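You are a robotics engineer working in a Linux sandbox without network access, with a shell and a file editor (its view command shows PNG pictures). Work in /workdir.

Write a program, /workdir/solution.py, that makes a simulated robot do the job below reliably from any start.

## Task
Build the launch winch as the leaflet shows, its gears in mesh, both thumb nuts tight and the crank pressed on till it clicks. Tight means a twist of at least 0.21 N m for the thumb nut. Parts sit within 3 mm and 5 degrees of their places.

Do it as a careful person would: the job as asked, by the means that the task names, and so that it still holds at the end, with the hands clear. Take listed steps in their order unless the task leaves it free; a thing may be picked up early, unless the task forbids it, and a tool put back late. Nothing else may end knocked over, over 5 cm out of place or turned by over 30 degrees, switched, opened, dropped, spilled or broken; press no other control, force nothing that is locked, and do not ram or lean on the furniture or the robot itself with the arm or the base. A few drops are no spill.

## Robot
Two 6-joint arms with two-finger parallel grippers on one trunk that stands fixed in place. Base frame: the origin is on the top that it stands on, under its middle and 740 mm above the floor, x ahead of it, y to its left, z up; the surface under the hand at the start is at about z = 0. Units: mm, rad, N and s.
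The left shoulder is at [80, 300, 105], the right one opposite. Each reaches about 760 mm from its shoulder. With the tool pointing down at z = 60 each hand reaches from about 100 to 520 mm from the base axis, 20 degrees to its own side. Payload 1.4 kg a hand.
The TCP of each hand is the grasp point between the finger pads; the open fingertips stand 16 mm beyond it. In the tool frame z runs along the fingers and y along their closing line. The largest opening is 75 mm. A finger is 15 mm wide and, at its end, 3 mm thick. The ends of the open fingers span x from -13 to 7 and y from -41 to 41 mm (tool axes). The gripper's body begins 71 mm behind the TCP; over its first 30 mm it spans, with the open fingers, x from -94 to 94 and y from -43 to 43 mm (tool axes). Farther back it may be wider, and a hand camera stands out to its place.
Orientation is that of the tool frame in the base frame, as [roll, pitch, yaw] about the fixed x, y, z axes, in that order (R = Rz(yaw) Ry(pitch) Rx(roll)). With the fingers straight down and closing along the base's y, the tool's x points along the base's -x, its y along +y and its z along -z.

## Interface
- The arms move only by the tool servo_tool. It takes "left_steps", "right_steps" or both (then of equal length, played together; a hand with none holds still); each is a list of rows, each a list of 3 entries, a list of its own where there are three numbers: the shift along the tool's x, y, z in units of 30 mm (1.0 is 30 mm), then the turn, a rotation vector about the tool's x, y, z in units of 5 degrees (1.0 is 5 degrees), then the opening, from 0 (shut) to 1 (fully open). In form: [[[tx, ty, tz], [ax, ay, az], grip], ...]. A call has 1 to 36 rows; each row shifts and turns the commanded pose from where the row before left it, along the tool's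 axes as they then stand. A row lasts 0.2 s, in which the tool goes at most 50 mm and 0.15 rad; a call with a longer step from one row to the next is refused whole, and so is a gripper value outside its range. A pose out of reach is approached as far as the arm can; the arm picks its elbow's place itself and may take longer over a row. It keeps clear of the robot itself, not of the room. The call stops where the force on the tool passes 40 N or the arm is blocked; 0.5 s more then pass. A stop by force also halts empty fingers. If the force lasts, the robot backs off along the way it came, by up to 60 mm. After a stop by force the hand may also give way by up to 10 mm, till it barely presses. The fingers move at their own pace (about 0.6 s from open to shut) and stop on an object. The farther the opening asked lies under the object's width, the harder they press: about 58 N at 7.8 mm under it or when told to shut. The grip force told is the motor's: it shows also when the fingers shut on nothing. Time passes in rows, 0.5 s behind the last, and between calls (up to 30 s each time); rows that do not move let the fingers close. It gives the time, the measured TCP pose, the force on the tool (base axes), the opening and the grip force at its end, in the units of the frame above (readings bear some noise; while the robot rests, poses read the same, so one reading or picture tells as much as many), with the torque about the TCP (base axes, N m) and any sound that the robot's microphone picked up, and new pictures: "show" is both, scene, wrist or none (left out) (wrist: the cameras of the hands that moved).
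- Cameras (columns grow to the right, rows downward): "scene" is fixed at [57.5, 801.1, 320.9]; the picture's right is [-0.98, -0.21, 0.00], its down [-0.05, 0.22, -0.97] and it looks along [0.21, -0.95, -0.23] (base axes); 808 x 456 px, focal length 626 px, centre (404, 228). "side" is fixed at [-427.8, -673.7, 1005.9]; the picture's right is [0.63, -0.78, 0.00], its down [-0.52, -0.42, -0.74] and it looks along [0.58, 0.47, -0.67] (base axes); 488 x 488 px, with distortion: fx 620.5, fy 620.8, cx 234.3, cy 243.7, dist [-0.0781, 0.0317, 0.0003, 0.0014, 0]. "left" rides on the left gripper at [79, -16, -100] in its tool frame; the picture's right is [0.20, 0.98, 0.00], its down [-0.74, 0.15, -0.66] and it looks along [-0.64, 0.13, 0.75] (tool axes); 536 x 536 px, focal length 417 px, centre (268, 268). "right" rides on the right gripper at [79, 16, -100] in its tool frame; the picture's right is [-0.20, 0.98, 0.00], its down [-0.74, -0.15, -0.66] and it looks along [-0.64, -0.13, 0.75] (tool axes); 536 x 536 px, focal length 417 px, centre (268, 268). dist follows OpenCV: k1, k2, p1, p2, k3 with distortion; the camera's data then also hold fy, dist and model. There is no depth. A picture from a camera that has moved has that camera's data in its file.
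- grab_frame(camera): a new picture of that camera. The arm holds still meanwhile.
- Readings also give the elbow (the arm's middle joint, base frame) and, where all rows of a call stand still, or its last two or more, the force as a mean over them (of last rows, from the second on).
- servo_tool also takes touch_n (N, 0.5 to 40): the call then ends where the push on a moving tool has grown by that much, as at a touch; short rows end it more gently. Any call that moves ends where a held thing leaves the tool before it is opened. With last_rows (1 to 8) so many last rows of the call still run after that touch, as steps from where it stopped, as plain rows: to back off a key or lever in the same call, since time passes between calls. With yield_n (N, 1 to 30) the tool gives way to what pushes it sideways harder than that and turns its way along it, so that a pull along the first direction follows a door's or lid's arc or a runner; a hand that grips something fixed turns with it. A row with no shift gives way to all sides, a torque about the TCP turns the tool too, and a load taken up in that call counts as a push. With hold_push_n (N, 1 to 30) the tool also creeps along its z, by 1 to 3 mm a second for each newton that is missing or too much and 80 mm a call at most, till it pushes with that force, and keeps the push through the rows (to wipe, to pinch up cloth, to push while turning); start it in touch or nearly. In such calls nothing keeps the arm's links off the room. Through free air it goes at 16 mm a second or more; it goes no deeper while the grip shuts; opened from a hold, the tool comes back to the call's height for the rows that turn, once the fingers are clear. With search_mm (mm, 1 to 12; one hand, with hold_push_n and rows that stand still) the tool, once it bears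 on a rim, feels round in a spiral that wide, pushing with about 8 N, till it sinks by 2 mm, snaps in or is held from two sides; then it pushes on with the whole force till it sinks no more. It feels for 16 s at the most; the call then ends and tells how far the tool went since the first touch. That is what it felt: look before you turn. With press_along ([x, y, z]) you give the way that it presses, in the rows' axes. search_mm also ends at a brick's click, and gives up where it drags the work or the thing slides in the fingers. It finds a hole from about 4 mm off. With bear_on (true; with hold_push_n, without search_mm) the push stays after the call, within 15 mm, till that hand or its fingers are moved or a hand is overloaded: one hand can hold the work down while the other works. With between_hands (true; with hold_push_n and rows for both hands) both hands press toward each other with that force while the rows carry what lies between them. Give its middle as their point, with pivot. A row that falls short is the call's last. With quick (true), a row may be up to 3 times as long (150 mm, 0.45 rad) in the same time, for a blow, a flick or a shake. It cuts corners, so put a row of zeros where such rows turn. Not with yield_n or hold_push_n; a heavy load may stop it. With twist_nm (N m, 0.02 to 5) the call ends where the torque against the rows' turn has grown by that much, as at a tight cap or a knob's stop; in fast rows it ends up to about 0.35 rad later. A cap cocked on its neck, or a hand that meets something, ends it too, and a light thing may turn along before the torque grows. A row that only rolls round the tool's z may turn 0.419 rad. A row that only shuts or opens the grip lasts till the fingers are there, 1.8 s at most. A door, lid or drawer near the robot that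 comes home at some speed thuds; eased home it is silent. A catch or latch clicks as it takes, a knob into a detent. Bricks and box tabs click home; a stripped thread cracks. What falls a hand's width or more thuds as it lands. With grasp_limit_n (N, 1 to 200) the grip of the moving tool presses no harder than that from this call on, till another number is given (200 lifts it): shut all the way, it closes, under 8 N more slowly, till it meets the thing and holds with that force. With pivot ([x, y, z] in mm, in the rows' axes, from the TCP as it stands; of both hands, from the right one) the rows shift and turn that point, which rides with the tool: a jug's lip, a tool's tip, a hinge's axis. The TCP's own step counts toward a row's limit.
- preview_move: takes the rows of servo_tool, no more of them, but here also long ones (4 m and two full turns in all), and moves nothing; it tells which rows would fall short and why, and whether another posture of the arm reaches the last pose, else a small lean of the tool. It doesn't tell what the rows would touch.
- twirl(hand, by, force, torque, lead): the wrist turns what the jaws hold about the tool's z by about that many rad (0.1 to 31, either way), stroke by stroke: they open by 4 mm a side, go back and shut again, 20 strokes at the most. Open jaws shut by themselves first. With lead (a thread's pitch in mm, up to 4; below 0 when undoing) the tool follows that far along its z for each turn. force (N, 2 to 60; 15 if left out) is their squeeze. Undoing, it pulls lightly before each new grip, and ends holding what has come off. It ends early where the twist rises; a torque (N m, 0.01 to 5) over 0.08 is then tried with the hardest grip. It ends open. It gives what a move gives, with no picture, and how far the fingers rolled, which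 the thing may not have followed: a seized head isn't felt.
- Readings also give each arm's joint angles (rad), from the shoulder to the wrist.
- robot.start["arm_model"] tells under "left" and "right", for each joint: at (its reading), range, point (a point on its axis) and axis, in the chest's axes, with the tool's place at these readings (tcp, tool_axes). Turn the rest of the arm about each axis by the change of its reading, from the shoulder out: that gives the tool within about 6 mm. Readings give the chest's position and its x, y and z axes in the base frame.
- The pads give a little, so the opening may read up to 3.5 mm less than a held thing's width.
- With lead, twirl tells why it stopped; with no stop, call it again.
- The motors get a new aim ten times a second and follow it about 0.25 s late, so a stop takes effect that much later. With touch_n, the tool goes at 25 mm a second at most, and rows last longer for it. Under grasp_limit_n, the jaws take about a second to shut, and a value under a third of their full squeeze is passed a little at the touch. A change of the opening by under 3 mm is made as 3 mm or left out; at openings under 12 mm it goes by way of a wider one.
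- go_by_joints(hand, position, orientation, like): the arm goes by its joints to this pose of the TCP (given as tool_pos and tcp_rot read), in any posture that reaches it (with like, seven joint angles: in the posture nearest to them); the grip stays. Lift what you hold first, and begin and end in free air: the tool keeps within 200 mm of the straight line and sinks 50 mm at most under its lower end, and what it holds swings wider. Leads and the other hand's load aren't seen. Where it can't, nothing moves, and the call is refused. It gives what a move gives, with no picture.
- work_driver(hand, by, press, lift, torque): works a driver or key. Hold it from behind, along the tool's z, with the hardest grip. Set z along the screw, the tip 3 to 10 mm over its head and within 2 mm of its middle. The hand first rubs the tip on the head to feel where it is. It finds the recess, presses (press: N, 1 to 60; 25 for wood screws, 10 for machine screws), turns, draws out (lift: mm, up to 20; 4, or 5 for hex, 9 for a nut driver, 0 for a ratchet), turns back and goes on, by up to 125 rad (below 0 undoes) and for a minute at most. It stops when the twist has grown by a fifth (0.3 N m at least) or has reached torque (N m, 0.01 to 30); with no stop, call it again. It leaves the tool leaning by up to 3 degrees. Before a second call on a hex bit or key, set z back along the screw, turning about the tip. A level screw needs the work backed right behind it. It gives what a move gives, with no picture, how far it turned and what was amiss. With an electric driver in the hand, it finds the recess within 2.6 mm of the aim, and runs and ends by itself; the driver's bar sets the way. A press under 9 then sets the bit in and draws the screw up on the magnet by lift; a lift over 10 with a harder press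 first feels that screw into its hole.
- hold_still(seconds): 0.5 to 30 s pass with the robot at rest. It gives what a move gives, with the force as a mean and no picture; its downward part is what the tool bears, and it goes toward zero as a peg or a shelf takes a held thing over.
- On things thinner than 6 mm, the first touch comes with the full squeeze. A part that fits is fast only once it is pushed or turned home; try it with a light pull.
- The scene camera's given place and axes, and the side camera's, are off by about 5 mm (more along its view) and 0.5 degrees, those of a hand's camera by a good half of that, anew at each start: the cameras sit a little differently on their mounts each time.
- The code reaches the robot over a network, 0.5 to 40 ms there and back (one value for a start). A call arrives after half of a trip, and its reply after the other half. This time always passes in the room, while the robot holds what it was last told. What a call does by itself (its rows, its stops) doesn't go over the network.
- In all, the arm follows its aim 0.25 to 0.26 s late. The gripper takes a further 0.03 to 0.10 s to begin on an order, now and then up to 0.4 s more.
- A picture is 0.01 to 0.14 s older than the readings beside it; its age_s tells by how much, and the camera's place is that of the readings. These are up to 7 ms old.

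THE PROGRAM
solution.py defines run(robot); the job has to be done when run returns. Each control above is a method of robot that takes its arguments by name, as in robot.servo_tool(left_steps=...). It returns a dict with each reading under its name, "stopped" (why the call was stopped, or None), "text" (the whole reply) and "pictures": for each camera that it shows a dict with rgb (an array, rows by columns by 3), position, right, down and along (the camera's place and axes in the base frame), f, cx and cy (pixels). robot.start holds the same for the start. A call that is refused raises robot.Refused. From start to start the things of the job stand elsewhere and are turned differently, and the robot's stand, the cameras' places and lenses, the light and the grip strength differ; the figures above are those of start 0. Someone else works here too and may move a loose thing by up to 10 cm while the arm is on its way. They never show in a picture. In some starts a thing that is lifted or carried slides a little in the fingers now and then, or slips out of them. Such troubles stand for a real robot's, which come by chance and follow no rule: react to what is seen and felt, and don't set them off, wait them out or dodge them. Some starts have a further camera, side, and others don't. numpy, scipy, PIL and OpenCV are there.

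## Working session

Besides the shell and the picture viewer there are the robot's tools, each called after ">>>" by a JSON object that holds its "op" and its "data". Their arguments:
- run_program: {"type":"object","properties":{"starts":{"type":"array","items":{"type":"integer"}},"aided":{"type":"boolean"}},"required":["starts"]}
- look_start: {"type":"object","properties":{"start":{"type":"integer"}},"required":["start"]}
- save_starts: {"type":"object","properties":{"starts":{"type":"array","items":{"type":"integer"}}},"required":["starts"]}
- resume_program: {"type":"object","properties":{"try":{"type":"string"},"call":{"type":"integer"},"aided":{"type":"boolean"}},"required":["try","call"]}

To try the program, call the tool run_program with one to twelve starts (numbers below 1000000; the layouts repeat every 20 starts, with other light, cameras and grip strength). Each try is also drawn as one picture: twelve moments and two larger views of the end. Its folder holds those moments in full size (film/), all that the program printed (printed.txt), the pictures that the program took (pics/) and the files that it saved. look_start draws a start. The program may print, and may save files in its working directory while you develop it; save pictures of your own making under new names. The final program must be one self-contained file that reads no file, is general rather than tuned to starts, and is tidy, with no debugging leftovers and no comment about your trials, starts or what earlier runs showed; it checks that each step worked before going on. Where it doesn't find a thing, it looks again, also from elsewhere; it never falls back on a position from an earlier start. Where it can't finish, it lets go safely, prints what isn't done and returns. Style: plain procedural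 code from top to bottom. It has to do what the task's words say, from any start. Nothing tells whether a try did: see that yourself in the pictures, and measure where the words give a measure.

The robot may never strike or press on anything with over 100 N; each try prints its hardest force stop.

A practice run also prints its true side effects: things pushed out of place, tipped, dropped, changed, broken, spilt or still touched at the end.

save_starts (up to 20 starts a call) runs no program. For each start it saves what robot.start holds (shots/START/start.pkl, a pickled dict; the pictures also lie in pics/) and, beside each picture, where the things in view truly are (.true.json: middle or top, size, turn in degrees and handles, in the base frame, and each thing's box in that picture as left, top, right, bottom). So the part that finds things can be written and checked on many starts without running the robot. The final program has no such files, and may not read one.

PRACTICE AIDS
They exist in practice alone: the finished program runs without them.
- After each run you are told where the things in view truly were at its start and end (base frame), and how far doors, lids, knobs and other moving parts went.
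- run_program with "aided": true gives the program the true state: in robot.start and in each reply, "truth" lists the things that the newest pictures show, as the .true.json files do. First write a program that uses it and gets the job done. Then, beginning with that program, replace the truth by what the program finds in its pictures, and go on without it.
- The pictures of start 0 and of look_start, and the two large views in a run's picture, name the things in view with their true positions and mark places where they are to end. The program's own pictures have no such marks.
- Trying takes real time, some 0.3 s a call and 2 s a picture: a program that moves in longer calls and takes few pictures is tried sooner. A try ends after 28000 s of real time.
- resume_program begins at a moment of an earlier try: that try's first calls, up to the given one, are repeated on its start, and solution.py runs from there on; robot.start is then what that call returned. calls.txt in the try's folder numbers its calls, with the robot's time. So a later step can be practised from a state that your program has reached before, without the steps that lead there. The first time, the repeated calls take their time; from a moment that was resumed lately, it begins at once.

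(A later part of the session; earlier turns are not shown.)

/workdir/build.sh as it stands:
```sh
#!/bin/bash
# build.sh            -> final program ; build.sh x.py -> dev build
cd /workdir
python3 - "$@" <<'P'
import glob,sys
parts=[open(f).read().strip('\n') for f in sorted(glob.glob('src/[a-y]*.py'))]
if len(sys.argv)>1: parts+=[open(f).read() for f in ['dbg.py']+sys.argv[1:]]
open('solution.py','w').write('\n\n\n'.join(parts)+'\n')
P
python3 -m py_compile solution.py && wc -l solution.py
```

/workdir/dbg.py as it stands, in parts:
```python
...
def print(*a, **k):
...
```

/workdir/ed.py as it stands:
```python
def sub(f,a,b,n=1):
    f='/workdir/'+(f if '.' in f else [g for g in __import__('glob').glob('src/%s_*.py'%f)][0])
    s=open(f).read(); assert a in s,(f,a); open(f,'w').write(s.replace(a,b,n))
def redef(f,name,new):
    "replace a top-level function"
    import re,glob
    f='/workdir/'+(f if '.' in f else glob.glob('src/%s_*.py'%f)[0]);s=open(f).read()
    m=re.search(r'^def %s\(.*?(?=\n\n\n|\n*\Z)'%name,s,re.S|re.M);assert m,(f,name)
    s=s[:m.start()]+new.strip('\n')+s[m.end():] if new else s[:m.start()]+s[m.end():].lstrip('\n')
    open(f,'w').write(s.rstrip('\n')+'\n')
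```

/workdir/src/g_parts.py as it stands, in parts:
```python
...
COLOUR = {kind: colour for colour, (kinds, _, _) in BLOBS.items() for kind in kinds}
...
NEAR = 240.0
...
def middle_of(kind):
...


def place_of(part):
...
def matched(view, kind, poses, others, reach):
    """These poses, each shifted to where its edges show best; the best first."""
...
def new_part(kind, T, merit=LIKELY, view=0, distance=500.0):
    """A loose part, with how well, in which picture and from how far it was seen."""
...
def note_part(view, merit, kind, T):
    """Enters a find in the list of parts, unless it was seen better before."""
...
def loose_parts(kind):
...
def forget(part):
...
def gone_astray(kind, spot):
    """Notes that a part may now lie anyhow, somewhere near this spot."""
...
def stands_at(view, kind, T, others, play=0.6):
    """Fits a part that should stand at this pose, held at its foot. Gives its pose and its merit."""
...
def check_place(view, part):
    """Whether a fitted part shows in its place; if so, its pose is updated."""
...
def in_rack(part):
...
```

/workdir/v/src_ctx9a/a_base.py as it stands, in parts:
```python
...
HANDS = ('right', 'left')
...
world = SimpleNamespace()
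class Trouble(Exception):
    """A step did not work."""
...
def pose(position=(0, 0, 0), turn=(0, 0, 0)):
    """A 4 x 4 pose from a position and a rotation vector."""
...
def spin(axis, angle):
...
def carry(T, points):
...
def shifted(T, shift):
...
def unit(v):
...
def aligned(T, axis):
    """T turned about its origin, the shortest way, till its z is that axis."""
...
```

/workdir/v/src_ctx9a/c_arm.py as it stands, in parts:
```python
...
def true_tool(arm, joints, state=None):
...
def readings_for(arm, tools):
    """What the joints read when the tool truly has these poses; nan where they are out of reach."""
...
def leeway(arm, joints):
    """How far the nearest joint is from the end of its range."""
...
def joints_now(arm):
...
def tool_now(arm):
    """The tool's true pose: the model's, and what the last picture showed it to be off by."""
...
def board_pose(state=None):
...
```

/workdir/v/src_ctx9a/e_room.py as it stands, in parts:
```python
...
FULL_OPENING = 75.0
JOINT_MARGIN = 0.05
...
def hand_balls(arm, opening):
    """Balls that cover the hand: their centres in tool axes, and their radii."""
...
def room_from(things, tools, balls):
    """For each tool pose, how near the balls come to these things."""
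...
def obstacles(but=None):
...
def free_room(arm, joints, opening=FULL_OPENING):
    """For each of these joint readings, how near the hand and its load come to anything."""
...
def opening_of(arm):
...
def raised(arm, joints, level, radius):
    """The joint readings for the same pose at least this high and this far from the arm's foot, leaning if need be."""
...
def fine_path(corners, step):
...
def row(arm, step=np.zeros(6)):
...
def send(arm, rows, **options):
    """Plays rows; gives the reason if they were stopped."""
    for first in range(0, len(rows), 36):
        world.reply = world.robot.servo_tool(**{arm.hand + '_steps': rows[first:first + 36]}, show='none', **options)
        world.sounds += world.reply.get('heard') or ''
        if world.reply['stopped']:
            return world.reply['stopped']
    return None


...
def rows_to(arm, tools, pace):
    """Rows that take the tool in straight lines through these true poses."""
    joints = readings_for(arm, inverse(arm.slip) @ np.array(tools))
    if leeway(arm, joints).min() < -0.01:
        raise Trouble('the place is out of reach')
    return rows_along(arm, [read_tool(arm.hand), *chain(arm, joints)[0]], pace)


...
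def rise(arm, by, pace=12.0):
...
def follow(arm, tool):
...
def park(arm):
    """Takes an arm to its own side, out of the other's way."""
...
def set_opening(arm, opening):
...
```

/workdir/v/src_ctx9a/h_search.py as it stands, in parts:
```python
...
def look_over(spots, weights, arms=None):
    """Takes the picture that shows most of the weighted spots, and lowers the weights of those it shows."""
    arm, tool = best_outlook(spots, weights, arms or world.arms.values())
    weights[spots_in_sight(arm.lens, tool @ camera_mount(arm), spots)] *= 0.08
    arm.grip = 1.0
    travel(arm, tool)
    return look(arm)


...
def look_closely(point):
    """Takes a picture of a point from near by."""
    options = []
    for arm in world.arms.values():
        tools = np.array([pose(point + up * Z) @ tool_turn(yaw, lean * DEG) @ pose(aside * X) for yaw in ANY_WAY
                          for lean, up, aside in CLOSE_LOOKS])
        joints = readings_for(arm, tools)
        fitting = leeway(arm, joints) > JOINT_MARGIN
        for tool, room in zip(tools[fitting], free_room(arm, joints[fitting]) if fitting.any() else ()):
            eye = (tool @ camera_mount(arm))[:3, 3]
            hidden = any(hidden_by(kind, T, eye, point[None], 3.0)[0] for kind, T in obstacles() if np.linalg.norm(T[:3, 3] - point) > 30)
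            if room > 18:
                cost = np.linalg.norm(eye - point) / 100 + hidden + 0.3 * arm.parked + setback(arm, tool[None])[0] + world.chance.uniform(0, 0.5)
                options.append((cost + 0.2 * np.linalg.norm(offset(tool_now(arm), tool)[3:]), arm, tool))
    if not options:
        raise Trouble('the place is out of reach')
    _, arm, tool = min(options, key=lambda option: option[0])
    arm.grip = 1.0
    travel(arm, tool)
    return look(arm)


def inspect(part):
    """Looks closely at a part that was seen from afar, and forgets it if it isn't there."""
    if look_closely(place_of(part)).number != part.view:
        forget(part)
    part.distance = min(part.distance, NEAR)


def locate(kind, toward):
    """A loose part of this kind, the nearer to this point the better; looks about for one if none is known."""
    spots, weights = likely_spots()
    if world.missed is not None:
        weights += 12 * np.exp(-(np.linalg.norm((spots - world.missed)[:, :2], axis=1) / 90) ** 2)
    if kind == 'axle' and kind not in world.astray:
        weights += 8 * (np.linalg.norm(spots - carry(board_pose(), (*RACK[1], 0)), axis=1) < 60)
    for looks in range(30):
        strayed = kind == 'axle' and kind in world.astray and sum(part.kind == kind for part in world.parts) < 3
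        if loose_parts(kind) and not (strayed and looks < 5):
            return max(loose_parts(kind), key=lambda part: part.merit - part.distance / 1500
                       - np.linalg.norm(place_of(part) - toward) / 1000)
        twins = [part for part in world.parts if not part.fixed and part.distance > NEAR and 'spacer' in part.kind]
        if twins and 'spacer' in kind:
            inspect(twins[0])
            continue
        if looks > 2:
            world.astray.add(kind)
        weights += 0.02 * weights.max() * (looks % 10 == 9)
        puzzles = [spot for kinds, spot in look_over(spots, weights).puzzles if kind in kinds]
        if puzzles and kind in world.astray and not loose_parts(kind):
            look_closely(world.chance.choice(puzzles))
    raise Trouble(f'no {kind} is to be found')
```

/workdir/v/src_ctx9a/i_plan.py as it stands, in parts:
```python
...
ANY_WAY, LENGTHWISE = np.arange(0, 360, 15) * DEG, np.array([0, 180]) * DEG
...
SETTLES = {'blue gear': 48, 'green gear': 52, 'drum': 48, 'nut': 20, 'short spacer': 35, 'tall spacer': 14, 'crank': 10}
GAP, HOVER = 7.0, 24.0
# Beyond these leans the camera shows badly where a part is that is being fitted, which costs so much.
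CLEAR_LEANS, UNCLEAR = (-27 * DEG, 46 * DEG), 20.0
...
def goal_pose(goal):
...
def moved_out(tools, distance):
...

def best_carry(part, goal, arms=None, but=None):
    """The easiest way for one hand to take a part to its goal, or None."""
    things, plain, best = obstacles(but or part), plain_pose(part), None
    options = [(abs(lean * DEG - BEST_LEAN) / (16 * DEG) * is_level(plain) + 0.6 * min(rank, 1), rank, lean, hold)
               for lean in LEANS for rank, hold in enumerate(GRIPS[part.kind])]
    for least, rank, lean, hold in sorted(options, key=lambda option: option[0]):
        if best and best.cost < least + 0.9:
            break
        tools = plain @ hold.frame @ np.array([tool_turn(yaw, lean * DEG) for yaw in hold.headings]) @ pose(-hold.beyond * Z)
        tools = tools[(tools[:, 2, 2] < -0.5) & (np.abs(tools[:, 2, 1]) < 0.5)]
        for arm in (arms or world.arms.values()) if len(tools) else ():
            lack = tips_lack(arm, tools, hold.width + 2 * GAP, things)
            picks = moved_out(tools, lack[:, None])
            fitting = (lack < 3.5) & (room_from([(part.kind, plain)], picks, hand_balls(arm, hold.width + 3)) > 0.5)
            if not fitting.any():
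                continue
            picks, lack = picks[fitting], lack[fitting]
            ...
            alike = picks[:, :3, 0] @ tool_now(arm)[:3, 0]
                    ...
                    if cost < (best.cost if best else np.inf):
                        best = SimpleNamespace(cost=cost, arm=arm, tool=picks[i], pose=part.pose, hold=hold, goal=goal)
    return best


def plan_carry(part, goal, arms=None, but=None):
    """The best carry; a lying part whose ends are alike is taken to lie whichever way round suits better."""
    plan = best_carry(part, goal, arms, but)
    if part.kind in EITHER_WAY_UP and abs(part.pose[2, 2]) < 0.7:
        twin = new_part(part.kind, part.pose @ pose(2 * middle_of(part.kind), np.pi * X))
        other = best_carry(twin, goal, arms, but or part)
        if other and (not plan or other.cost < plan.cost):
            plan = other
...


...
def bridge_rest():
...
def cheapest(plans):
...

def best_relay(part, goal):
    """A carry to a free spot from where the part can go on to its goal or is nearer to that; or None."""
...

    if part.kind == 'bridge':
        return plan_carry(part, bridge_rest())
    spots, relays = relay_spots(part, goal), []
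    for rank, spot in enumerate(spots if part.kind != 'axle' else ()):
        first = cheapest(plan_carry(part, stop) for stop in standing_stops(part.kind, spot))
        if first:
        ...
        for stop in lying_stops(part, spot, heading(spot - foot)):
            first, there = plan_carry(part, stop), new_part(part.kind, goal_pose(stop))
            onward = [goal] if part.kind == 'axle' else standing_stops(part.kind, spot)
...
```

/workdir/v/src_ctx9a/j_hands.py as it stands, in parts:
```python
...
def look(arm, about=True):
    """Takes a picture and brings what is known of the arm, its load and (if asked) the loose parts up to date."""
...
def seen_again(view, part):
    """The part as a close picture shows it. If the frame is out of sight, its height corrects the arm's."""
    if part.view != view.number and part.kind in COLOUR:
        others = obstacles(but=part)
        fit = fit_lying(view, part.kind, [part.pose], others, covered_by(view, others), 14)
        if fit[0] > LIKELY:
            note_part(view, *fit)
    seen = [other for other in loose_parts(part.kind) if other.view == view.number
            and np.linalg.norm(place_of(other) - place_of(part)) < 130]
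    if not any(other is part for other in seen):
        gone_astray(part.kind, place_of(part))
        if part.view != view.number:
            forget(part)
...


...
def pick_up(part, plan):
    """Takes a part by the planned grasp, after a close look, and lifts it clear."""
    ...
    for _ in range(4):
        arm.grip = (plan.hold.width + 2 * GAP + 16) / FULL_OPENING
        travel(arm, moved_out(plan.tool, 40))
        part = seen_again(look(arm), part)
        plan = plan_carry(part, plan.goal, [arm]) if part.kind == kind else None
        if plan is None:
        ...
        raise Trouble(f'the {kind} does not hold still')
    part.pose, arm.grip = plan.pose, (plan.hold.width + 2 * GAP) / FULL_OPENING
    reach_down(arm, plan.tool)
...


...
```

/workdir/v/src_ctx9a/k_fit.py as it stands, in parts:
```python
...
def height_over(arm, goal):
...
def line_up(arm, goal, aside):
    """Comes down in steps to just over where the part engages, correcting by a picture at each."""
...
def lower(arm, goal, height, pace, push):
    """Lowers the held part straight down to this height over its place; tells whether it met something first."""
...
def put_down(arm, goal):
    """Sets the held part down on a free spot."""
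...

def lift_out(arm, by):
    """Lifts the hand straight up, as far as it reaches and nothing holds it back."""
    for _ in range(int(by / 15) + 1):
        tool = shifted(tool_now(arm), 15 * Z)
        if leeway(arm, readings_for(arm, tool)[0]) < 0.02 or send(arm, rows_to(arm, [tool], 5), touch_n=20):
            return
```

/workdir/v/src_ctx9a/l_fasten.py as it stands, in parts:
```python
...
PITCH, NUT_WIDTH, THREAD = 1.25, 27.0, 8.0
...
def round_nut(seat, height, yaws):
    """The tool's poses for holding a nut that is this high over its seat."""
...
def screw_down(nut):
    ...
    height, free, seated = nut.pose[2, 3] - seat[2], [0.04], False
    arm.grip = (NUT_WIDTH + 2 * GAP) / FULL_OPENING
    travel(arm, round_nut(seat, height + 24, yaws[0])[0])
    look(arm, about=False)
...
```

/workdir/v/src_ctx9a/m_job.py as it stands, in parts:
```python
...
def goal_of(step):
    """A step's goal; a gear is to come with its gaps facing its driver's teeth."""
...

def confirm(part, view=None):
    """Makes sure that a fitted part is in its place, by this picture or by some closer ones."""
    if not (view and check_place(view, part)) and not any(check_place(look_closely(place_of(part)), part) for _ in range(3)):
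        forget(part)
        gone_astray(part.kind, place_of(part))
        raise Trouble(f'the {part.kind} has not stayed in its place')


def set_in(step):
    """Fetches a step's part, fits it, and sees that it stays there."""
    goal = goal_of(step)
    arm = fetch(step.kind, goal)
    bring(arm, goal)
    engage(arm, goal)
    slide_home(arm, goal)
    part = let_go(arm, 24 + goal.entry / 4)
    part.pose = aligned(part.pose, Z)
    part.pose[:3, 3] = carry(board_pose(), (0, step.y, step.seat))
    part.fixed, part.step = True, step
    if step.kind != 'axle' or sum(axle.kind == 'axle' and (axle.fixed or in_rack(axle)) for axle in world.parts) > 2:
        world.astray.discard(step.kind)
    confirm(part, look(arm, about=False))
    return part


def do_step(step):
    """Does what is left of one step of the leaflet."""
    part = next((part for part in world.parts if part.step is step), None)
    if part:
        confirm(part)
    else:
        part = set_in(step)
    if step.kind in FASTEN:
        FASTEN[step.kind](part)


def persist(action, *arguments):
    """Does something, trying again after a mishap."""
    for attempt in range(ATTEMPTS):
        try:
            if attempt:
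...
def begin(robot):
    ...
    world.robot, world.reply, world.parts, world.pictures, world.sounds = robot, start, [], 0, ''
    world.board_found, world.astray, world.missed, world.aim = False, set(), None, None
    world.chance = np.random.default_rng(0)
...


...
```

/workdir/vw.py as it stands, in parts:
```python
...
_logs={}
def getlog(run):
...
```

```bash
cd /workdir; cat src/f_find.py; sed -n 28,58p src/b_shapes.py; sed -n 169,178p src/d_vision.py; sed -n 223,285p src/d_vision.py; ls runs | tr '\n' ' '; ls runs/019_start51
```

```text
# ---------------------------------------------------------------- finding things

BOARD_DOUBT = np.array([25.0, 25.0, 0.5, 4 * DEG])


def allow_for_shift():
    """Lets the next pictures find the frame a little way off, as after a push."""
    world.doubt[-4:, -4:] += np.diag(np.square([1.0, 1.0, 0, 0.3 * DEG]))


def ring_spots(level, inner, outer):
    """The likeliest middles of a bright ring in a picture of a level plane, 1 mm to the pixel."""
    radius = np.linalg.norm(grid(18, 1), axis=1).reshape(37, 37)
    band, beside = (radius > inner) & (radius < outer), (radius > outer + 2) & (radius < 18.5)
    on, around, within = (cv2.filter2D(level, -1, np.float32(k / k.sum())) for k in (band, beside, radius < inner - 2))
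    fit = on - np.maximum(around, within)
    rows, columns = np.nonzero((fit == cv2.dilate(fit, np.ones((15, 15)))) & (fit > 0.08))
    return sorted(zip(fit[rows, columns], rows, columns), reverse=True)[:6]


def board_through(eye, yellow_ray, red_ray, up):
    """The board's pose that has its two rings on these rays and this upright."""
    yellow_ring, red_ring = (-ray / (ray @ up) for ray in (yellow_ray, red_ray))
    along = unit(yellow_ring - red_ring)
    scale = (HOLES[0] - HOLES[3]) / np.linalg.norm(yellow_ring - red_ring)
    return axes_pose([np.cross(along, up), along, up], eye + scale * yellow_ring - HOLES[0] * along - PLATE_TOP * up)


def find_board(view):
    """Finds the frame by its yellow and its red ring, and registers the picture with it."""
    eye = view.camera[:3, 3]
    x, y = np.meshgrid(*(at + np.arange(-400, 401) for at in eye[:2]), indexing='ij')
    plane = np.dstack([x, y, np.full(x.shape, PLATE_TOP)])
    pixels = project(view, view.camera, plane)
    red, green, blue = np.moveaxis(np.log(sample(view.rgb, pixels) + 8) * in_sight(view, pixels)[..., None], 2, 0)
    pairs = [(a * b, plane[i, j], plane[k, m]) for a, i, j in ring_spots(np.float32(green - blue), 8.7, 12.2)
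             for b, k, m in ring_spots(np.float32(red - green), 10.0, 12.9) if abs(np.hypot(i - k, j - m) - 120) < 16]
    before = world.state, world.doubt, world.board_found
    for _, yellow_ring, red_ring in sorted(pairs, key=lambda pair: -pair[0])[:3]:
        boards = [board_through(eye, yellow_ring - eye, red_ring - eye, unit(Z + lean))
                  for lean in 0.05 * np.array([0 * X, X, -X, Y, -Y])]
        if not world.board_found:
            world.state = np.r_[world.state[:-4], boards[0][:2, 3], 0, heading(boards[0][:3, 0])]
            world.doubt = np.pad(world.doubt[:-4, :-4], (0, 4)) + np.diag(np.r_[np.zeros(2 * ARM_STATES), BOARD_DOUBT ** 2])
            world.board_found = True
        if register(view, [inverse(view.camera) @ board for board in boards]):
            return True
        world.state, world.doubt, world.board_found = before
        place_view(view)
    return False
RACK_BAR = prism(3, BOARD_TOP, RACK_TOP - 0.2, (-60, 232), (11, 67), rims='t', step=5)

SHAPES = {
    'mat': [BOARD, BORDER],
    'frame': [PLATE,
              *[ring(radius, PLATE_TOP + 0.3, (0, HOLES[0])) for radius in (8.7, 12.2)],
              *[ring(radius, PLATE_TOP + 0.3, (0, HOLES[3])) for radius in (10.0, 12.9)],
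              *[ring(4.8, PLATE_TOP - 0.7, (0, y), step=3) for y in HOLES],
              *[prism(8, PLATE_TOP, POST_TOP, (0, y), rims='t', step=3) for y in POSTS],
              *[prism(3.9, POST_TOP, STUD_TOP - 1, (0, y), rims='') for y in POSTS],
              RACK_BAR,
              *[ring(5.7, RACK_TOP - 0.3, at, step=3) for at in RACK],
              *[prism(0.5, BOARD_TOP, BRIDGE_REST[2], (123, y), (19.5, 4.5), rims='') for y in (85, -85)],
              prism(4.4, BOARD_TOP, 17, PEG, rims='t')],
    'axle': [prism(5, 1.7, 68.3), ring(3.5, 70), ring(3.5, 0)],
    'pinion': [prism(5, 1.7, 15, rims='b'), ring(3.5, 0), prism(14.1, 15.2, 22.6, teeth=12),
               prism(7.9, 22.6, 59.2, rims='t'), prism(5, 59.2, 82.5, rims='t'), ring(3.5, 84)],
    'short spacer': [prism(9, 0.4, 8.6), ring(5.4, 8.8), ring(5.4, 0.2)],
    'tall spacer': [prism(9, 0.4, 17.6), ring(5.4, 17.8), ring(5.4, 0.2)],
    'blue gear': [WHEEL, SMALL_WHEEL, prism(8, 17.2, 44.5, rims='t'), ring(5.05, 44.6)],
    'green gear': [WHEEL, SMALL_WHEEL, prism(8, 17.2, 35.5, rims='t'), ring(5.05, 35.6)],
    'drum': [WHEEL, prism(15.1, 7.6, 24.7, rims='b'), prism(19.1, 24.7, 26.5), ring(5.05, 26.7)],
    'bridge': [prism(13.1, 0.5, 6.5, half=(0, 105), rims='b', step=4), ring(13.1, 7.6, half=(0, 105), step=4),
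               *[ring(5.2, 6.5, (0, y), step=3) for y in HOLES], *[ring(4.1, 6.5, (0, y), step=3) for y in POSTS],
               *[ring(radius, 8.1, (0, y), step=3) for radius in (7.8, 11.0) for y in HOLES[::3]]],
    'nut': [prism(7.6, 0.3, 5.2, rims='b'), prism(13.5, 5.2, 13.6), ring(4, 13.7)],
    'crank': [prism(10.7, 0.1, 17.1), ring(5.3, 0), prism(0.5, 12.4, 17, (19.1, 0), (9.7, 5.4)),
              prism(6.4, 21, 35, (KNOB, 0), rims=''), prism(4.3, 17, 39, (KNOB, 0), rims='t', step=2.5)],
}


def things_in(view, but=None):
    """Kind and pose of all that is known to be about."""
    things = [('frame', board_pose())] if world.board_found else []
    things += [(part.kind, part.pose) for part in world.parts if part is not but]
    held = view.arm.held
    if held and held is not but:
        things.append((held.kind, view.camera @ inverse(camera_mount(view.arm)) @ held.pose))
    return things


def board_in_camera(view, state, joints):
    arm = view.arm
    return inverse(true_tool(arm, joints, state[arm.states]) @ camera_mount(arm, state[arm.states])) @ board_pose(state)


def register(view, starts=None, play=1.0):
    """Measures the camera's pose against the board and corrects the arm's model with it (a Kalman step).

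    play tells how many times more than usual the joints may be off the model.
    """
    place_view(view)
    expected = board_in_camera(view, world.state, view.joints)
    by_state = np.zeros((6, len(world.state)))
    for i in [*range(len(world.state))[view.arm.states], -4, -3, -2, -1]:
        state = world.state.copy()
        state[i] += 1e-4
        by_state[:, i] = offset(expected, board_in_camera(view, state, view.joints)) / 1e-4
    by_joint = np.array([offset(expected, board_in_camera(view, world.state, view.joints + step))
                         for step in np.diag(play * JOINT_NOISE)]).T
    doubt = by_state @ world.doubt @ by_state.T + by_joint @ by_joint.T + np.diag([0.02] * 3 + [2e-7] * 3)
    board, things = board_pose(), things_in(view)[1:]
    warmth = SimpleNamespace(focal=view.focal, centre=view.centre,
                             tones=12 * np.log(view.tones[..., 0] / view.tones[..., 2]))

    def frame_sights(T):
        points, ways = visible_edges(view, board @ inverse(T), 'frame', board, things)
        if any(part.fixed and part.kind == 'bridge' for part in world.parts):
            others = [(kind, at) for kind, at in things if kind != 'bridge'] + [('frame', board)]
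            more = visible_edges(view, board @ inverse(T), 'bridge', shifted(board, POST_TOP * Z), others)
            points, ways = np.vstack([points, more[0] + POST_TOP * Z]), np.vstack([ways, more[1]])
        return [(view, np.eye(4), points, ways)]

    def sights(T):
        border = visible_edges(view, board @ inverse(T), 'mat', board, things + [('frame', board)])
        return frame_sights(T) + [(warmth, np.eye(4), *border)]

    if starts:
        starts = [fit_edges(frame_sights, T, doubt, (6, 5, 4, 3), expected)[0] for T in starts]
        reaches = (10, 6, 4, 3, 2, 2)
    else:
        (_, _, points, ways), (_, _, border, _) = sights(expected)
        every = np.vstack([points, border])
        if len(every) < 12:
            return 0.0
        spread = np.array([project(view, inverse(nudged(expected, step)), every) for step in np.linalg.cholesky(doubt).T])
        spread -= project(view, inverse(expected), every)
        reach = np.clip(3 * np.median(np.sqrt((spread ** 2).sum((0, 2)))), 4, 70)
        starts, reaches = [expected], (reach, max(3, reach / 2), 3, 2, 2)
        if reach > 7 and len(points) > 100:
            starts, reaches = [best_shift(view, expected, points, ways, reach, 2)[1]], (10, 8, 6, 5, 4, 3, 2, 2)
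        elif reach > 20:
            return 0.0
    T, left, found = max((fit_edges(sights, T, doubt, reaches, expected) for T in starts), key=lambda fit: fit[2])
    change = offset(expected, T)
    if found < (0.5 if reaches[0] < 10 else 0.7) or change @ np.linalg.solve(doubt, change) > 60:
        return 0.0
    gain = world.doubt @ by_state.T @ np.linalg.inv(doubt)
    world.state = world.state + gain @ change
    world.doubt = world.doubt - gain @ (doubt - left) @ gain.T
    view.camera = board_pose() @ inverse(T)
    for part in world.parts:
        part.pose = board_pose() @ inverse(board) @ part.pose
    return found
002_start0 003_start0 004_start0 004_start12 005_start0 007_start10 007_start11 007_start15 007_start16 007_start2 007_start6 008_start0 008_start1 008_start6 009_start0 009_start1 009_start12 010_start12 011_start12 012_start12 013_start12 014_start12 015_start10 015_start13 015_start14 015_start17 015_start19 015_start2 015_start3 015_start4 015_start5 015_start7 015_start8 015_start9 016_start4 017_start22 017_start33 017_start39 018_start21 018_start24 018_start26 018_start27 018_start30 018_start31 018_start35 018_start37 019_start41 019_start44 019_start46 019_start47 019_start50 019_start51 019_start56 019_start59 020_start0 020_start6 calls.txt
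film
film.png
log.z
pics
printed.txt
solution.py
trace.txt
```

```bash
cd /workdir; export OMP_NUM_THREADS=1; cat vw.py | head -40; cat t37.py; du -sh runs; df -h /workdir | tail -1
```

```text
# vw.py RUN call[,call...] [crop] : re-run look() offline on logged pictures and draw overlays into v/a.png
from dev import *
import sys
class Stub:
    def __init__(s,r): s.r=r
    def servo_tool(s,**k): return s.r
_logs={}
def getlog(run):
    import zlib
    if run not in _logs and os.path.exists(f'/workdir/runs/{run}/log.z'):
        f=open(f'/workdir/runs/{run}/log.z','rb');log=[];marks={}
        while f.peek(1):
            e=pickle.loads(zlib.decompress(pickle.load(f)))
            if e.get('snap'): e['snap']=zlib.compress(e['snap'],1)
            if 'start' in e: start=e['start']
            elif 'mark' in e: marks[e['mark']]=(e['name'],e['snap'])
            else: log.append(e)
        _logs[run]=start,log,marks
    if run not in _logs: _logs.clear(); _logs[run]=pickle.load(open(f'/workdir/runs/{run}/log.pkl','rb'))
    return _logs[run]
def restore(run,n):
    e=next(e for e in getlog(run)[1] if e['n']>=n and e['snap'])
    unsnap(e['snap']);r=dict(e['reply']);hand=list(r['pictures'])[0]
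    if 'rgb' not in r['pictures'][hand]:
        names=sorted(glob.glob(f'/workdir/runs/{run}/pics/*.png'),key=lambda f:int(os.path.basename(f).split('_')[0]))
        name=names[-sum(1 for x in getlog(run)[1] if x['snap'] and x['n']>=e['n'])];assert hand in name
        r['pictures']={hand:dict(r['pictures'][hand],rgb=cv2.imread(name)[:,:,::-1])}
    world.reply=r;world.robot=Stub(r)
    return world.arms[hand],e
def unsnap(s):
    import zlib
    world.astray=set();world.chance=np.random.default_rng(0)
    vars(world).update(pickle.loads(s if s[0]==0x80 else zlib.decompress(s)))
def at_mark(run,n):
    _,log,marks=getlog(run);unsnap(marks[n][1]);world.reply=[e for e in log if e['n']<=n][-1]['reply']
def rel(T):
    B = inverse(board_pose()) @ T
    return '[%.1f %.1f %.1f | %.1f %.1f yaw %.1f]' % (*B[:3, 3], *(np.arcsin(B[:2, 2]) / DEG), heading(B[:3, 0]) / DEG)
def show(run,n,crop=0,about=True,s=None,draw=True):
    arm,e=restore(run,n);v=look(arm,about and not arm.held)
from vw import *
import vw,re
for d in sorted(glob.glob('runs/01[0-9]_*')):
    run=d[5:]
    try: tr=open(d+'/trace.txt').read()
    except: continue
    hits=[(int(m.group(1)),m.group(2)) for m in re.finditer(r'#(\d+)   ! follow the arm was stopped: (stopped in row \d+[^\n]*)',tr) if 'force' not in m.group(2)]
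    if not hits: continue
    try: start,log,marks=getlog(run)
    except Exception as e: print(run,'nolog',len(hits));continue
    for n,why in hits:
        i=[k for k,e in enumerate(log) if e['n']==n][0];e=log[i];hand=[k[:-6] for k in e['args'] if k.endswith('_steps')][0]
        kind=re.findall(r'STEP ([a-z ]+) ',tr[:tr.index('#%d   ! follow'%n)])[-1]
        a=log[i-1]['reply'][hand+'_tool_pos'];b=e['reply'][hand+'_tool_pos']
        print(run,n,kind,why[:18],'of',len(e['args'][hand+'_steps']),'z0 %.0f z %.0f way %.0f'%(a[2],b[2],np.hypot(a[0]-b[0],a[1]-b[1])),why[28:60])
    vw._logs.clear()
14G	runs
/dev/vda        252G   17G   65G  21% /
```

```bash
cd /workdir; export OMP_NUM_THREADS=1; cat > t44.py <<'P'
# who moved: jumps of things in the truth while the hand is far from them
from vw import *
import vw,sys
for d in sorted(glob.glob('runs/'+sys.argv[1]+'_*')):
    run=d[5:]
    try: start,log,marks=getlog(run)
    except Exception as e: continue
    last={};out=[]
    for e in [dict(n=0,reply=start)]+log:
        for t in e['reply'].get('truth') or []:
            p=np.array(t.get('middle') or t.get('position') or t.get('top'));k=t['name']
            if k in last and np.linalg.norm(p-last[k][0])>(3 if 'frame' in k else 15):
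                near=min(np.linalg.norm(np.array(x['reply'][h+'_tool_pos'])[:2]-last[k][0][:2]) for x in log[max(last[k][1]-1,0):e['n']] for h in HANDS if h+'_tool_pos' in x['reply'])
                if near>25 or 'frame' in k: out.append('%s@%d:%.0f'%(k[:12],e['n'],np.linalg.norm(p-last[k][0])))
            last[k]=p,e['n']
    print(run,*out[:6]);vw._logs.clear()
P
python3 - <<'P'
from vw import *
s,l,m=getlog('018_start21');print(s['truth'][:2])
P
python3 t44.py '01[5789]'
```

```text
[{'name': 'steel axle', 'centre': [225.0, 90.0, 44.0], 'size': [10.0, 10.0, 70.0], 'yaw': -90.0, 'tilt': 0, 'foot_top_z': [9.0, 79.0]}, {'name': 'steel axle', 'centre': [225.0, 54.0, 44.0], 'size': [10.0, 10.0, 70.0], 'yaw': -90.0, 'tilt': 0, 'foot_top_z': [9.0, 79.0]}]Traceback (most recent call last):
  File "/workdir/t44.py", line 12, in <module>
    if k in last and np.linalg.norm(p-last[k][0])>(3 if 'frame' in k else 15):
                                    ~^~~~~~~~~~~
TypeError: unsupported operand type(s) for -: 'NoneType' and 'NoneType'
```

```bash
cd /workdir; export OMP_NUM_THREADS=1; cat > t44.py <<'P'
# who moved: jumps of things in the truth while the hand is far from them
from vw import *
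import vw,sys
for d in sorted(glob.glob('runs/'+sys.argv[1]+'_*')):
    run=d[5:]
    try: start,log,marks=getlog(run)
    except Exception as e: continue
    last={};out=[]
    for e in [dict(n=0,reply=start)]+log:
        for t in e['reply'].get('truth') or []:
            k=t['name']
            if 'centre' not in t or 'axle' in k or 'nut' in k: continue
            p=np.array(t['centre'])
            if k in last and np.linalg.norm(p-last[k][0])>(3 if 'frame' in k else 15):
                near=min(np.linalg.norm(np.array(x['reply'][h+'_tool_pos'])[:2]-last[k][0][:2]) for x in log[max(last[k][1]-1,0):e['n']] for h in HANDS if h+'_tool_pos' in x['reply'])
                if near>35 or 'frame' in k: out.append('%s@%d:%.0f'%(k[:12],e['n'],np.linalg.norm(p-last[k][0])))
            last[k]=p,e['n']
    print(run,*out[:6],end=' | ');vw._logs.clear()
print(list(last))
P
python3 t44.py '01[5789]'
```

```text
Traceback (most recent call last):
  File "/workdir/t44.py", line 15, in <module>
    near=min(np.linalg.norm(np.array(x['reply'][h+'_tool_pos'])[:2]-last[k][0][:2]) for x in log[max(last[k][1]-1,0):e['n']] for h in HANDS if h+'_tool_pos' in x['reply'])
ValueError: min() iterable argument is empty
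```

```bash
cd /workdir; export OMP_NUM_THREADS=1; sed -i "s/near=min(np.linalg.norm(np.array(x\['reply'\]\[h+'_tool_pos'\])\[:2\]-last\[k\]\[0\]\[:2\]) for x in log\[max(last\[k\]\[1\]-1,0):e\['n'\]\] for h in HANDS if h+'_tool_pos' in x\['reply'\])/near=min([999]+[np.linalg.norm(np.array(x['reply'][h+'_tool_pos'])[:2]-last[k][0][:2]) for x in log[max(last[k][1]-1,0):e['n']] for h in HANDS if h+'_tool_pos' in x['reply']])/; s/if 'centre' not in t or/if 'centre' not in t or 'spacer' in k or/" t44.py; python3 t44.py '01[5789]'
```

```text
015_start10 double gear@0:552 double gear@1:552 double gear@1:552 double gear@2:552 double gear@2:552 double gear@3:552 | 015_start13 double gear@0:581 double gear@1:581 double gear@1:581 double gear@2:581 double gear@2:581 double gear@3:581 | 015_start14 double gear@0:605 double gear@1:605 double gear@1:605 double gear@2:605 double gear@2:605 double gear@3:605 | 015_start17 double gear@0:550 double gear@1:550 double gear@1:550 double gear@2:550 double gear@2:550 double gear@3:550 | 015_start19 double gear@0:597 double gear@1:597 double gear@1:597 double gear@2:597 double gear@2:597 double gear@3:597 | 015_start2 double gear@0:635 double gear@1:635 double gear@1:635 double gear@2:635 double gear@2:635 double gear@3:635 | 015_start3 double gear@0:633 double gear@1:633 double gear@1:633 double gear@2:633 double gear@2:633 double gear@3:633 | 015_start4 double gear@0:574 double gear@1:574 double gear@1:574 double gear@2:574 double gear@2:574 double gear@3:574 | 015_start5 double gear@0:506 double gear@1:506 double gear@1:506 double gear@2:506 double gear@2:506 double gear@3:506 | 015_start7 double gear@0:634 double gear@1:634 double gear@1:634 double gear@2:634 double gear@2:634 double gear@3:634 | 015_start8 double gear@0:528 double gear@1:528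 double gear@1:528 double gear@2:528 double gear@2:528 double gear@3:528 | 017_start22 double gear@0:635 double gear@1:635 double gear@1:635 double gear@2:635 double gear@2:635 double gear@3:635 | 017_start33 double gear@0:581 double gear@1:581 double gear@1:581 double gear@2:581 double gear@2:581 double gear@3:581 | 017_start39 double gear@0:597 double gear@1:597 double gear@1:597 double gear@2:597 double gear@2:597 double gear@3:597 | 018_start21 double gear@0:593 double gear@1:593 double gear@1:593 double gear@2:593 double gear@2:593 double gear@3:593 | 018_start24 double gear@0:574 double gear@1:574 double gear@1:574 double gear@2:574 double gear@2:574 double gear@3:574 | 018_start27 double gear@0:634 double gear@1:634 double gear@1:634 double gear@2:634 double gear@2:634 double gear@3:634 | 018_start31 double gear@0:591 double gear@1:591 double gear@1:591 double gear@2:591 double gear@2:591 double gear@3:591 | 018_start35 double gear@0:535 double gear@1:535 double gear@1:535 double gear@2:535 double gear@2:535 double gear@3:535 | 019_start41 double gear@0:593 double gear@1:593 double gear@1:593 double gear@2:593 double gear@2:593 double gear@3:593 | 019_start44 double gear@0:574 double gear@1:574 double gear@1:574 double gear@2:574 double gear@2:574 double gear@3:574 | 019_start46 double gear@0:554 double gear@1:554 double gear@1:554 double gear@2:554 double gear@2:554 double gear@3:554 | 019_start47 double gear@0:634 double gear@1:634 double gear@1:634 double gear@2:634 double gear@2:634 double gear@3:634 | 019_start50 double gear@0:552 double gear@1:552 double gear@1:552 double gear@2:552 double gear@2:552 double gear@3:552 | 019_start51 double gear@0:591 double gear@1:591 double gear@1:591 double gear@2:591 double gear@2:591 double gear@3:591 | 019_start56 double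 gear@0:610 double gear@1:610 double gear@1:610 double gear@2:610 double gear@2:610 double gear@3:610 | 019_start59 double gear@0:597 double gear@1:597 double gear@1:597 double gear@2:597 double gear@2:597 double gear@3:597 | ['pinion shaft', 'double gear', 'drum gear', 'bridge plate', 'winch crank', 'duster', 'winch board', 'winch frame', 'teal t-shirt', 'winch leaflet', 'red tape gun']
```

```bash
cd /workdir; export OMP_NUM_THREADS=1; sed -i "s/or 'spacer' in k or/or 'spacer' in k or 'double' in k or/" t44.py; python3 t44.py '01[5789]' | sed 's/_start/:/g'
```

```text
015:10 | 015:13 | 015:14 | 015:17 | 015:19 | 015:2 | 015:3 | 015:4 | 015:5 | 015:7 | 015:8 | 017:22 | 017:33 | 017:39 winch crank@834:16 | 018:21 | 018:24 | 018:27 | 018:31 | 018:35 | 019:41 | 019:44 | 019:46 | 019:47 | 019:50 | 019:51 winch frame@232:23 | 019:56 | 019:59 | ['pinion shaft', 'drum gear', 'bridge plate', 'winch crank', 'duster', 'winch board', 'winch frame', 'teal t-shirt', 'winch leaflet', 'red tape gun']
```

```bash
cd /workdir; export OMP_NUM_THREADS=1; cat > e2.py <<'P'
from ed import *
redef('e','route','''
def low_ways(arm, start, goal):
    """Corners, as joint readings, of ways that bend aside rather than rise, so that a load has not far to fall."""
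    tools = true_tool(arm, start + np.outer((0, 0.3, 0.7, 1), goal - start))
    across = unit(np.cross(Z, tools[-1, :3, 3] - tools[0, :3, 3]))
    for up in (0, 20, 45):
        for aside in (0, 45, -45, 90, -90):
            bends = shifted(tools[1:3], aside * across)
            bends[:, 2, 3] = tools[::3, 2, 3].min() + up
            if leeway(arm, readings_for(arm, bends)).min() > JOINT_MARGIN:
                yield [start, *readings_for(arm, bends), goal]


def high_ways(arm, start, goal):
    """Corners of ways that lead ever higher over things and wider round the robot."""
    for level, radius in ((0, 0), (70, 0), (100, 0), (130, 0), (160, 0), (160, 240), (195, 260), (230, 300)):
        yield [start, raised(arm, start, level, 0), raised(arm, start, level, radius),
               raised(arm, goal, level, radius), raised(arm, goal, level, 0), goal]


def room_to_spare(arm, corners, wanted):
    """By how much a way has more than the wanted room, less near its ends; -inf if it touches more than they do."""
    path = fine_path(corners, 0.03)
    room = free_room(arm, path, opening_of(arm))
    gone, left = (25 * np.abs(path - end).max(1) for end in (path[0], path[-1]))
    if room.min() < min(room[0] - 1.5, room[-1] - 1.5, 3):
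        return -np.inf
    return (room - np.minimum(np.minimum(room[0] + gone, room[-1] + left) - 1.5, wanted)).min()


def route(arm, goal):
    """Joint readings to pass on the way to the goal: the lowest way that is free."""
    start, best = joints_now(arm), (-np.inf, None)
    for corners in low_ways(arm, start, goal) if arm.held else ():
        if room_to_spare(arm, corners, 17) >= 0:
            return corners
    for corners in high_ways(arm, start, goal):
        best = max(best, (room_to_spare(arm, corners, 12), corners), key=lambda way: way[0])
        if best[0] >= 0:
            break
    if best[1] is None:
        raise Trouble('there is no free way')
    return best[1]
''')
redef('k','lift_out','')
redef('e','travel','''
def lift_out(arm, by):
    """Lifts the hand straight up, as far as it reaches and nothing holds it back."""
    for _ in np.arange(0, by, 15):
        tool = shifted(tool_now(arm), 15 * Z)
        if leeway(arm, readings_for(arm, tool)[0]) < 0.02 or send(arm, rows_to(arm, [tool], 5), touch_n=20):
            return


def open_in_the_clear(arm, opening):
    """Sets the fingers' opening, after lifting the hand till they have room for that."""
    balls = np.vstack([hand_balls(arm, each) for each in np.linspace(opening_of(arm), opening, 5)])
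    tools = np.array([shifted(tool_now(arm), up * Z) for up in range(0, 100, 15)])
    lift_out(arm, 15 * np.cumprod(room_from(obstacles(), tools, balls) < 6).sum())
    set_opening(arm, opening)


def travel(arm, tool, opening=None):
    """Takes the hand to a true pose by a free way, with this opening, after the other arm has made room."""
    for other in world.arms.values():
        if other is not arm:
            park(other)
    world.aim = arm, tool
    if opening and abs(opening - opening_of(arm)) > 3:
        open_in_the_clear(arm, opening)
    follow(arm, tool)
''')
sub('h','''    arm.grip = 1.0
    travel(arm, tool)
''','''    travel(arm, tool, FULL_OPENING)
''',2)
sub('h','"""Takes a picture of a point from near by."""','"""Takes a picture of a point from near by; gives None if no hand gets there."""')
sub('h',"""        raise Trouble('the place is out of reach')
    _, arm""","""        return None
    _, arm""")
redef('h','inspect','''
def inspect(part):
    """Looks closely at a part that was seen from afar, and forgets it if it isn't there."""
    view = look_closely(place_of(part))
    if not view or view.number != part.view:
        forget(part)
    part.distance = min(part.distance, NEAR)


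def promise(part):
    """A find's merit, less something for each time that this step has gone for a part in that place."""
    return part.merit - 0.1 * sum(np.linalg.norm(place_of(part) - spot) < 25 for spot in world.tried)
''')
sub('h','''        if loose_parts(kind) and not (strayed and looks < 5):
            return max(loose_parts(kind), key=lambda part: part.merit - part.distance / 1500
                       - np.linalg.norm(place_of(part) - toward) / 1000)
''','''        likely = [part for part in loose_parts(kind) if promise(part) > 0.45 - 0.04 * looks]
        if likely and not (strayed and looks < 5):
            part = max(likely, key=lambda part: promise(part) - part.distance / 1500 - np.linalg.norm(place_of(part) - toward) / 1000)
            world.tried.append(place_of(part))
            return part
''')
sub('h',"if puzzles and kind in world.astray and not loose_parts(kind):","if puzzles and kind in world.astray and all(promise(part) < 0.45 for part in loose_parts(kind)):")
sub('l','''    arm.grip = (NUT_WIDTH + 2 * GAP) / FULL_OPENING
    travel(arm, round_nut(seat, height + 24, yaws[0])[0])''','''    travel(arm, round_nut(seat, height + 24, yaws[0])[0], NUT_WIDTH + 2 * GAP)''')
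# finger gap
sub('i','GAP, HOVER = 7.0, 24.0','GAP, NARROW_GAP, HOVER = 7.0, 3.5, 24.0')
sub('i','def best_carry(part, goal, arms=None, but=None):\n    """The easiest way for one hand to take a part to its goal, or None."""','def best_carry(part, goal, gap, arms, but):\n    """The easiest way for one hand to take a part to its goal, its fingers passing it by this gap; or None."""')
sub('i','hold.width + 2 * GAP','hold.width + 2 * gap',2)
sub('i','hold=hold, goal=goal)','hold=hold, goal=goal, gap=gap)')
sub('i','def plan_carry(part, goal, arms=None, but=None):','def plan_carry(part, goal, gap=GAP, arms=None, but=None):')
sub('i','best_carry(part, goal, arms, but)','best_carry(part, goal, gap, arms, but)')
sub('i','best_carry(twin, goal, arms, but or part)','best_carry(twin, goal, gap, arms, but or part)')
sub('i','def best_relay(part, goal):','def best_relay(part, goal, gap):')
sub('i','plan_carry(part, bridge_rest())','plan_carry(part, bridge_rest(), gap)')
sub('i','plan_carry(part, stop) for stop','plan_carry(part, stop, gap) for stop')
sub('i','first, there = plan_carry(part, stop),','first, there = plan_carry(part, stop, gap),')
sub('j','''        arm.grip = (plan.hold.width + 2 * GAP + 16) / FULL_OPENING
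        travel(arm, moved_out(plan.tool, 40))
''','''        over, wide = moved_out(plan.tool, 40), plan.hold.width + 2 * plan.gap + 16
        travel(arm, over, wide - 16 * (room_from(obstacles(), over[None], hand_balls(arm, wide))[0] < 5))
''')
sub('j','plan_carry(part, plan.goal, [arm]) if part.kind == kind else None','plan_carry(part, plan.goal, plan.gap, [arm]) or plan_carry(part, plan.goal, NARROW_GAP, [arm])')
sub('j','plan.pose, (plan.hold.width + 2 * GAP) / FULL_OPENING','plan.pose, (plan.hold.width + 2 * plan.gap) / FULL_OPENING')
sub('j','''            note_part(view, *fit)
    seen =''','''            note_part(view, *fit)
    for T in matched(view, part.kind, [part.pose], others, 14) if part.view != view.number else ():
        T, merit = stands_at(view, part.kind, T, others, 2.0)
        if merit > 0.68:
            note_part(view, merit, part.kind, T)
    seen =''')
sub('j','''    if part.view != view.number and part.kind in COLOUR:
        others = obstacles(but=part)
''','''    others = obstacles(but=part)
    if part.view != view.number and part.kind in COLOUR:
''')
redef('k','engage','''
def engaged(arm, goal):
    look(arm, about=False)
    return height_over(arm, goal) < goal.entry - 0.58 * min(6.0, goal.entry)


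def engage(arm, goal):
    """Gets the held part into its hole or onto its shaft; if it stays on the rim, again, feeling round and aiming aside.

    Where the rim is felt higher than it was seen, the goal is taken to be that much higher.
    """
    for attempt, aside in enumerate([(0, 0), (0, 0), (1.2, 0), (-0.6, 1.1), (-0.6, -1.1), (0, 0), (0.6, 1.1), (0.6, -1.1), (-1.2, 0)]):
        line_up(arm, goal, aside)
        lower(arm, goal, goal.entry - min(6.0, goal.entry) - 1, 1.5, 6)
        if engaged(arm, goal):
            return
        rim = height_over(arm, goal) - goal.entry
        if attempt % 2 and rim < 4:
            send(arm, [row(arm)] * 2, hold_push_n=8, search_mm=5, press_along=(-tool_now(arm)[2, :3]).tolist())
            if engaged(arm, goal):
                return
        goal.at = shifted(goal.at, np.clip(rim - 1, 0, 3) * Z)
        rise(arm, 11, 6)
        look(arm, about=False)
    raise Trouble(f'the {arm.held.kind} does not go in')
''')
redef('m','fetch','''
def next_carry(part, goal, gap, direct):
    """The carry to the goal, or (unless a direct one is wanted) to a free spot if that is better; or None."""
    plan = plan_carry(part, goal, gap)
    return plan if plan and (plan.cost < UNCLEAR or direct) else cheapest((plan, best_relay(part, goal, gap)))


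def fetch(kind, goal):
    """Takes a part of this kind so that it can go to its goal, by way of free spots if need be. Gives the arm."""
    relays = 0
    for _ in range(10):
        part = locate(kind, goal_pose(goal)[:3, 3])
        plan = plan_carry(part, goal)
        if not plan or plan.cost > UNCLEAR and relays < 3:
            if part.distance > NEAR:
                inspect(part)
                continue
            plan = (cheapest((plan, best_relay(part, goal, GAP)))
                    or plan_carry(part, goal, NARROW_GAP) or best_relay(part, goal, NARROW_GAP))
        if not plan:
            raise Trouble(f'the {kind} cannot be taken as it lies')
        pick_up(part, plan)
        if plan.goal is goal:
            return plan.arm
        put_down(plan.arm, plan.goal)
        relays += 1
    raise Trouble(f'the {kind} cannot be brought within reach')
''')
redef('m','next_carry','')
redef('m','confirm','''
def confirm(part, view=None):
    """Makes sure that a fitted part is in its place, by this picture or by some closer ones."""
    denials = 0
    for _ in range(7):
        if view and check_place(view, part):
            return
        denials += bool(view and view.registered)
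        if denials > 3:
            forget(part)
            gone_astray(part.kind, place_of(part))
            raise Trouble(f'the {part.kind} has not stayed in its place')
        view = look_closely(place_of(part))
    raise Trouble(f'the place of the {part.kind} is not to be made out')


def note_fitted(part, step):
    """Enters a part as a step's, in its place."""
    part.pose = aligned(part.pose, Z)
    part.pose[:3, 3] = carry(board_pose(), (0, step.y, step.seat))
    part.fixed, part.step, world.tried = True, step, []
    if step.kind != 'axle' or sum(axle.kind == 'axle' and (axle.fixed or in_rack(axle)) for axle in world.parts) > 2:
        world.astray.discard(step.kind)


def fallen_into_place(step):
    """A step's part if it was lost near its place and a close look shows it there; else None."""
    seat = goal_pose(goal_of(step))
    if step.kind not in world.astray or world.missed is None or np.linalg.norm((world.missed - seat[:3, 3])[:2]) > 40:
        return None
    view = look_closely(carry(seat, middle_of(step.kind)))
    there = [part for part in loose_parts(step.kind) if np.linalg.norm(part.pose[:3, 3] - seat[:3, 3]) < 6]
    others = [(kind, T) for kind, T in obstacles() if not any(T is part.pose for part in there)]
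    for yaw in (ANY_WAY if step.kind == 'crank' else [0]) if view else ():
        T, merit = stands_at(view, step.kind, seat @ spin(Z, yaw), others)
        if merit > 0.7 and abs(T[2, 3] - seat[2, 3]) < 2.5:
            for part in there:
                forget(part)
            world.parts.append(new_part(step.kind, T))
            note_fitted(world.parts[-1], step)
            return world.parts[-1]
    return None
''')
sub('m','''    part.pose = aligned(part.pose, Z)
    part.pose[:3, 3] = carry(board_pose(), (0, step.y, step.seat))
    part.fixed, part.step = True, step
    if step.kind != 'axle' or sum(axle.kind == 'axle' and (axle.fixed or in_rack(axle)) for axle in world.parts) > 2:
        world.astray.discard(step.kind)
    confirm(''','''    note_fitted(part, step)
    confirm(''')
sub('m','        part = set_in(step)\n','        part = fallen_into_place(step) or set_in(step)\n')
sub('m','world.missed, world.aim = False, set(), None, None','world.missed, world.tried, world.aim = False, set(), None, [], None')
sub('vw.py',"world.astray=set();","world.astray=set();world.tried=[];")
P
python3 e2.py && ./build.sh x3.py; grep -n "cannot be taken" runs/019_start59/trace.txt | head; grep -n "MARK" runs/019_start59/trace.txt | head -30; cat t12.py | head -30
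```

```text
2700 solution.py
196:#135   ! set_in the axle cannot be taken as it lies
197:#135   ! do_step the axle cannot be taken as it lies
207:#138   ! set_in the axle cannot be taken as it lies
208:#138   ! do_step the axle cannot be taken as it lies
218:#138   ! set_in the axle cannot be taken as it lies
219:#138   ! do_step the axle cannot be taken as it lies
229:#138   ! set_in the axle cannot be taken as it lies
230:#138   ! do_step the axle cannot be taken as it lies
240:#138   ! set_in the axle cannot be taken as it lies
241:#138   ! do_step the axle cannot be taken as it lies
35:#35 MARK survey clock 122
63:#46 MARK pick_up clock 142
68:#50 MARK bring clock 150
79:#60 MARK engage clock 161
83:#63 MARK slide_home clock 166
88:#66 MARK set_in clock 169
89:#66 MARK done clock 169
103:#76 MARK pick_up clock 186
111:#78 MARK recovered clock 190
132:#96 MARK pick_up clock 266
135:#98 MARK bring clock 275
148:#110 MARK engage clock 288
152:#113 MARK slide_home clock 293
157:#116 MARK set_in clock 297
158:#116 MARK done clock 297
173:#127 MARK pick_up clock 318
180:#129 MARK recovered clock 323
198:#138 MARK recovered clock 380
209:#138 MARK recovered clock 380
220:#138 MARK recovered clock 380
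231:#138 MARK recovered clock 380
242:#138 MARK recovered clock 380
253:#138 MARK recovered clock 380
264:#138 MARK recovered clock 380
275:#138 MARK recovered clock 380
286:#138 MARK recovered clock 380
297:#138 MARK recovered clock 380
from bench import *
def scene(k):
    start=pickle.load(open(f'shots/{k}/start.pkl','rb'));init(start);world.chance=np.random.default_rng(0)
    D={}
    for f in glob.glob(f'shots/{k}/pics/*.true.json'):
        j=json.load(open(f));j=j if isinstance(j,list) else j.get('things',j)
        for t in j:D[(t['name'],tuple(t.get('centre',t.get('middle',()))))]=t
    TT=list(D.values());fr=([t['centre'] for t in TT if t['name']=='winch frame']+[np.array(t['centre'])-(35,0,0) for t in TT if t['name']=='winch board']+[{10:(235,-60,0),17:(235,-160,0),19:(235,-110,0)}.get(k)])[0]
    world.state[-4:-2]=fr[:2];world.board_found=True
    for a in world.arms.values():
        v=make_view(a,start['pictures'][a.hand]);a.lens=SimpleNamespace(size=v.size,focal=v.focal,centre=v.centre,mask=v.mask)
    for t in TT:
        kd=kind_of(t)
        if not kd:continue
        c=np.array(t['centre'],float);T=pose((*c[:2],0),Z*t['yaw']*DEG)
        if kd=='crank' and t['tilt']>45:T=T@spin(Y,12*DEG)@spin(X,np.pi/2)@pose((-9,0,-19))
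        elif kd=='bridge':T=pose((*c[:2],10))
        else:T=T@spin(Y,t['tilt']*DEG)
        P=carry(T,skin(kd));T=shifted(T,Z*((10 if kd=='bridge' else 0)-(P[:,2]-ground_at(P)).min()))
        world.parts.append(new_part(kd,T))
    return fr
def solve(p,g):
    out=''
    for _ in range(4):
        pl=plan_carry(p,g)
        if not pl or pl.cost>UNCLEAR: pl=min(filter(None,(pl,best_relay(p,g))),key=lambda e:e.cost,default=None)
        if not pl: break
        if pl.goal is g: return out+'%s%.0f/%.1f'%(pl.arm.hand[0],lean_of(pl.tool)/DEG,pl.cost),pl
        T=goal_pose(pl.goal);tilt=np.arccos(T[2,2])/DEG;out+='%s%.0f/%.0f>t%.0f>'%(pl.arm.hand[0],lean_of(pl.tool)/DEG,pl.cost,tilt)
        p.pose=pose((*T[:2,3],BOARD_TOP)) if tilt<SETTLES.get(p.kind,0)+1 else T
```

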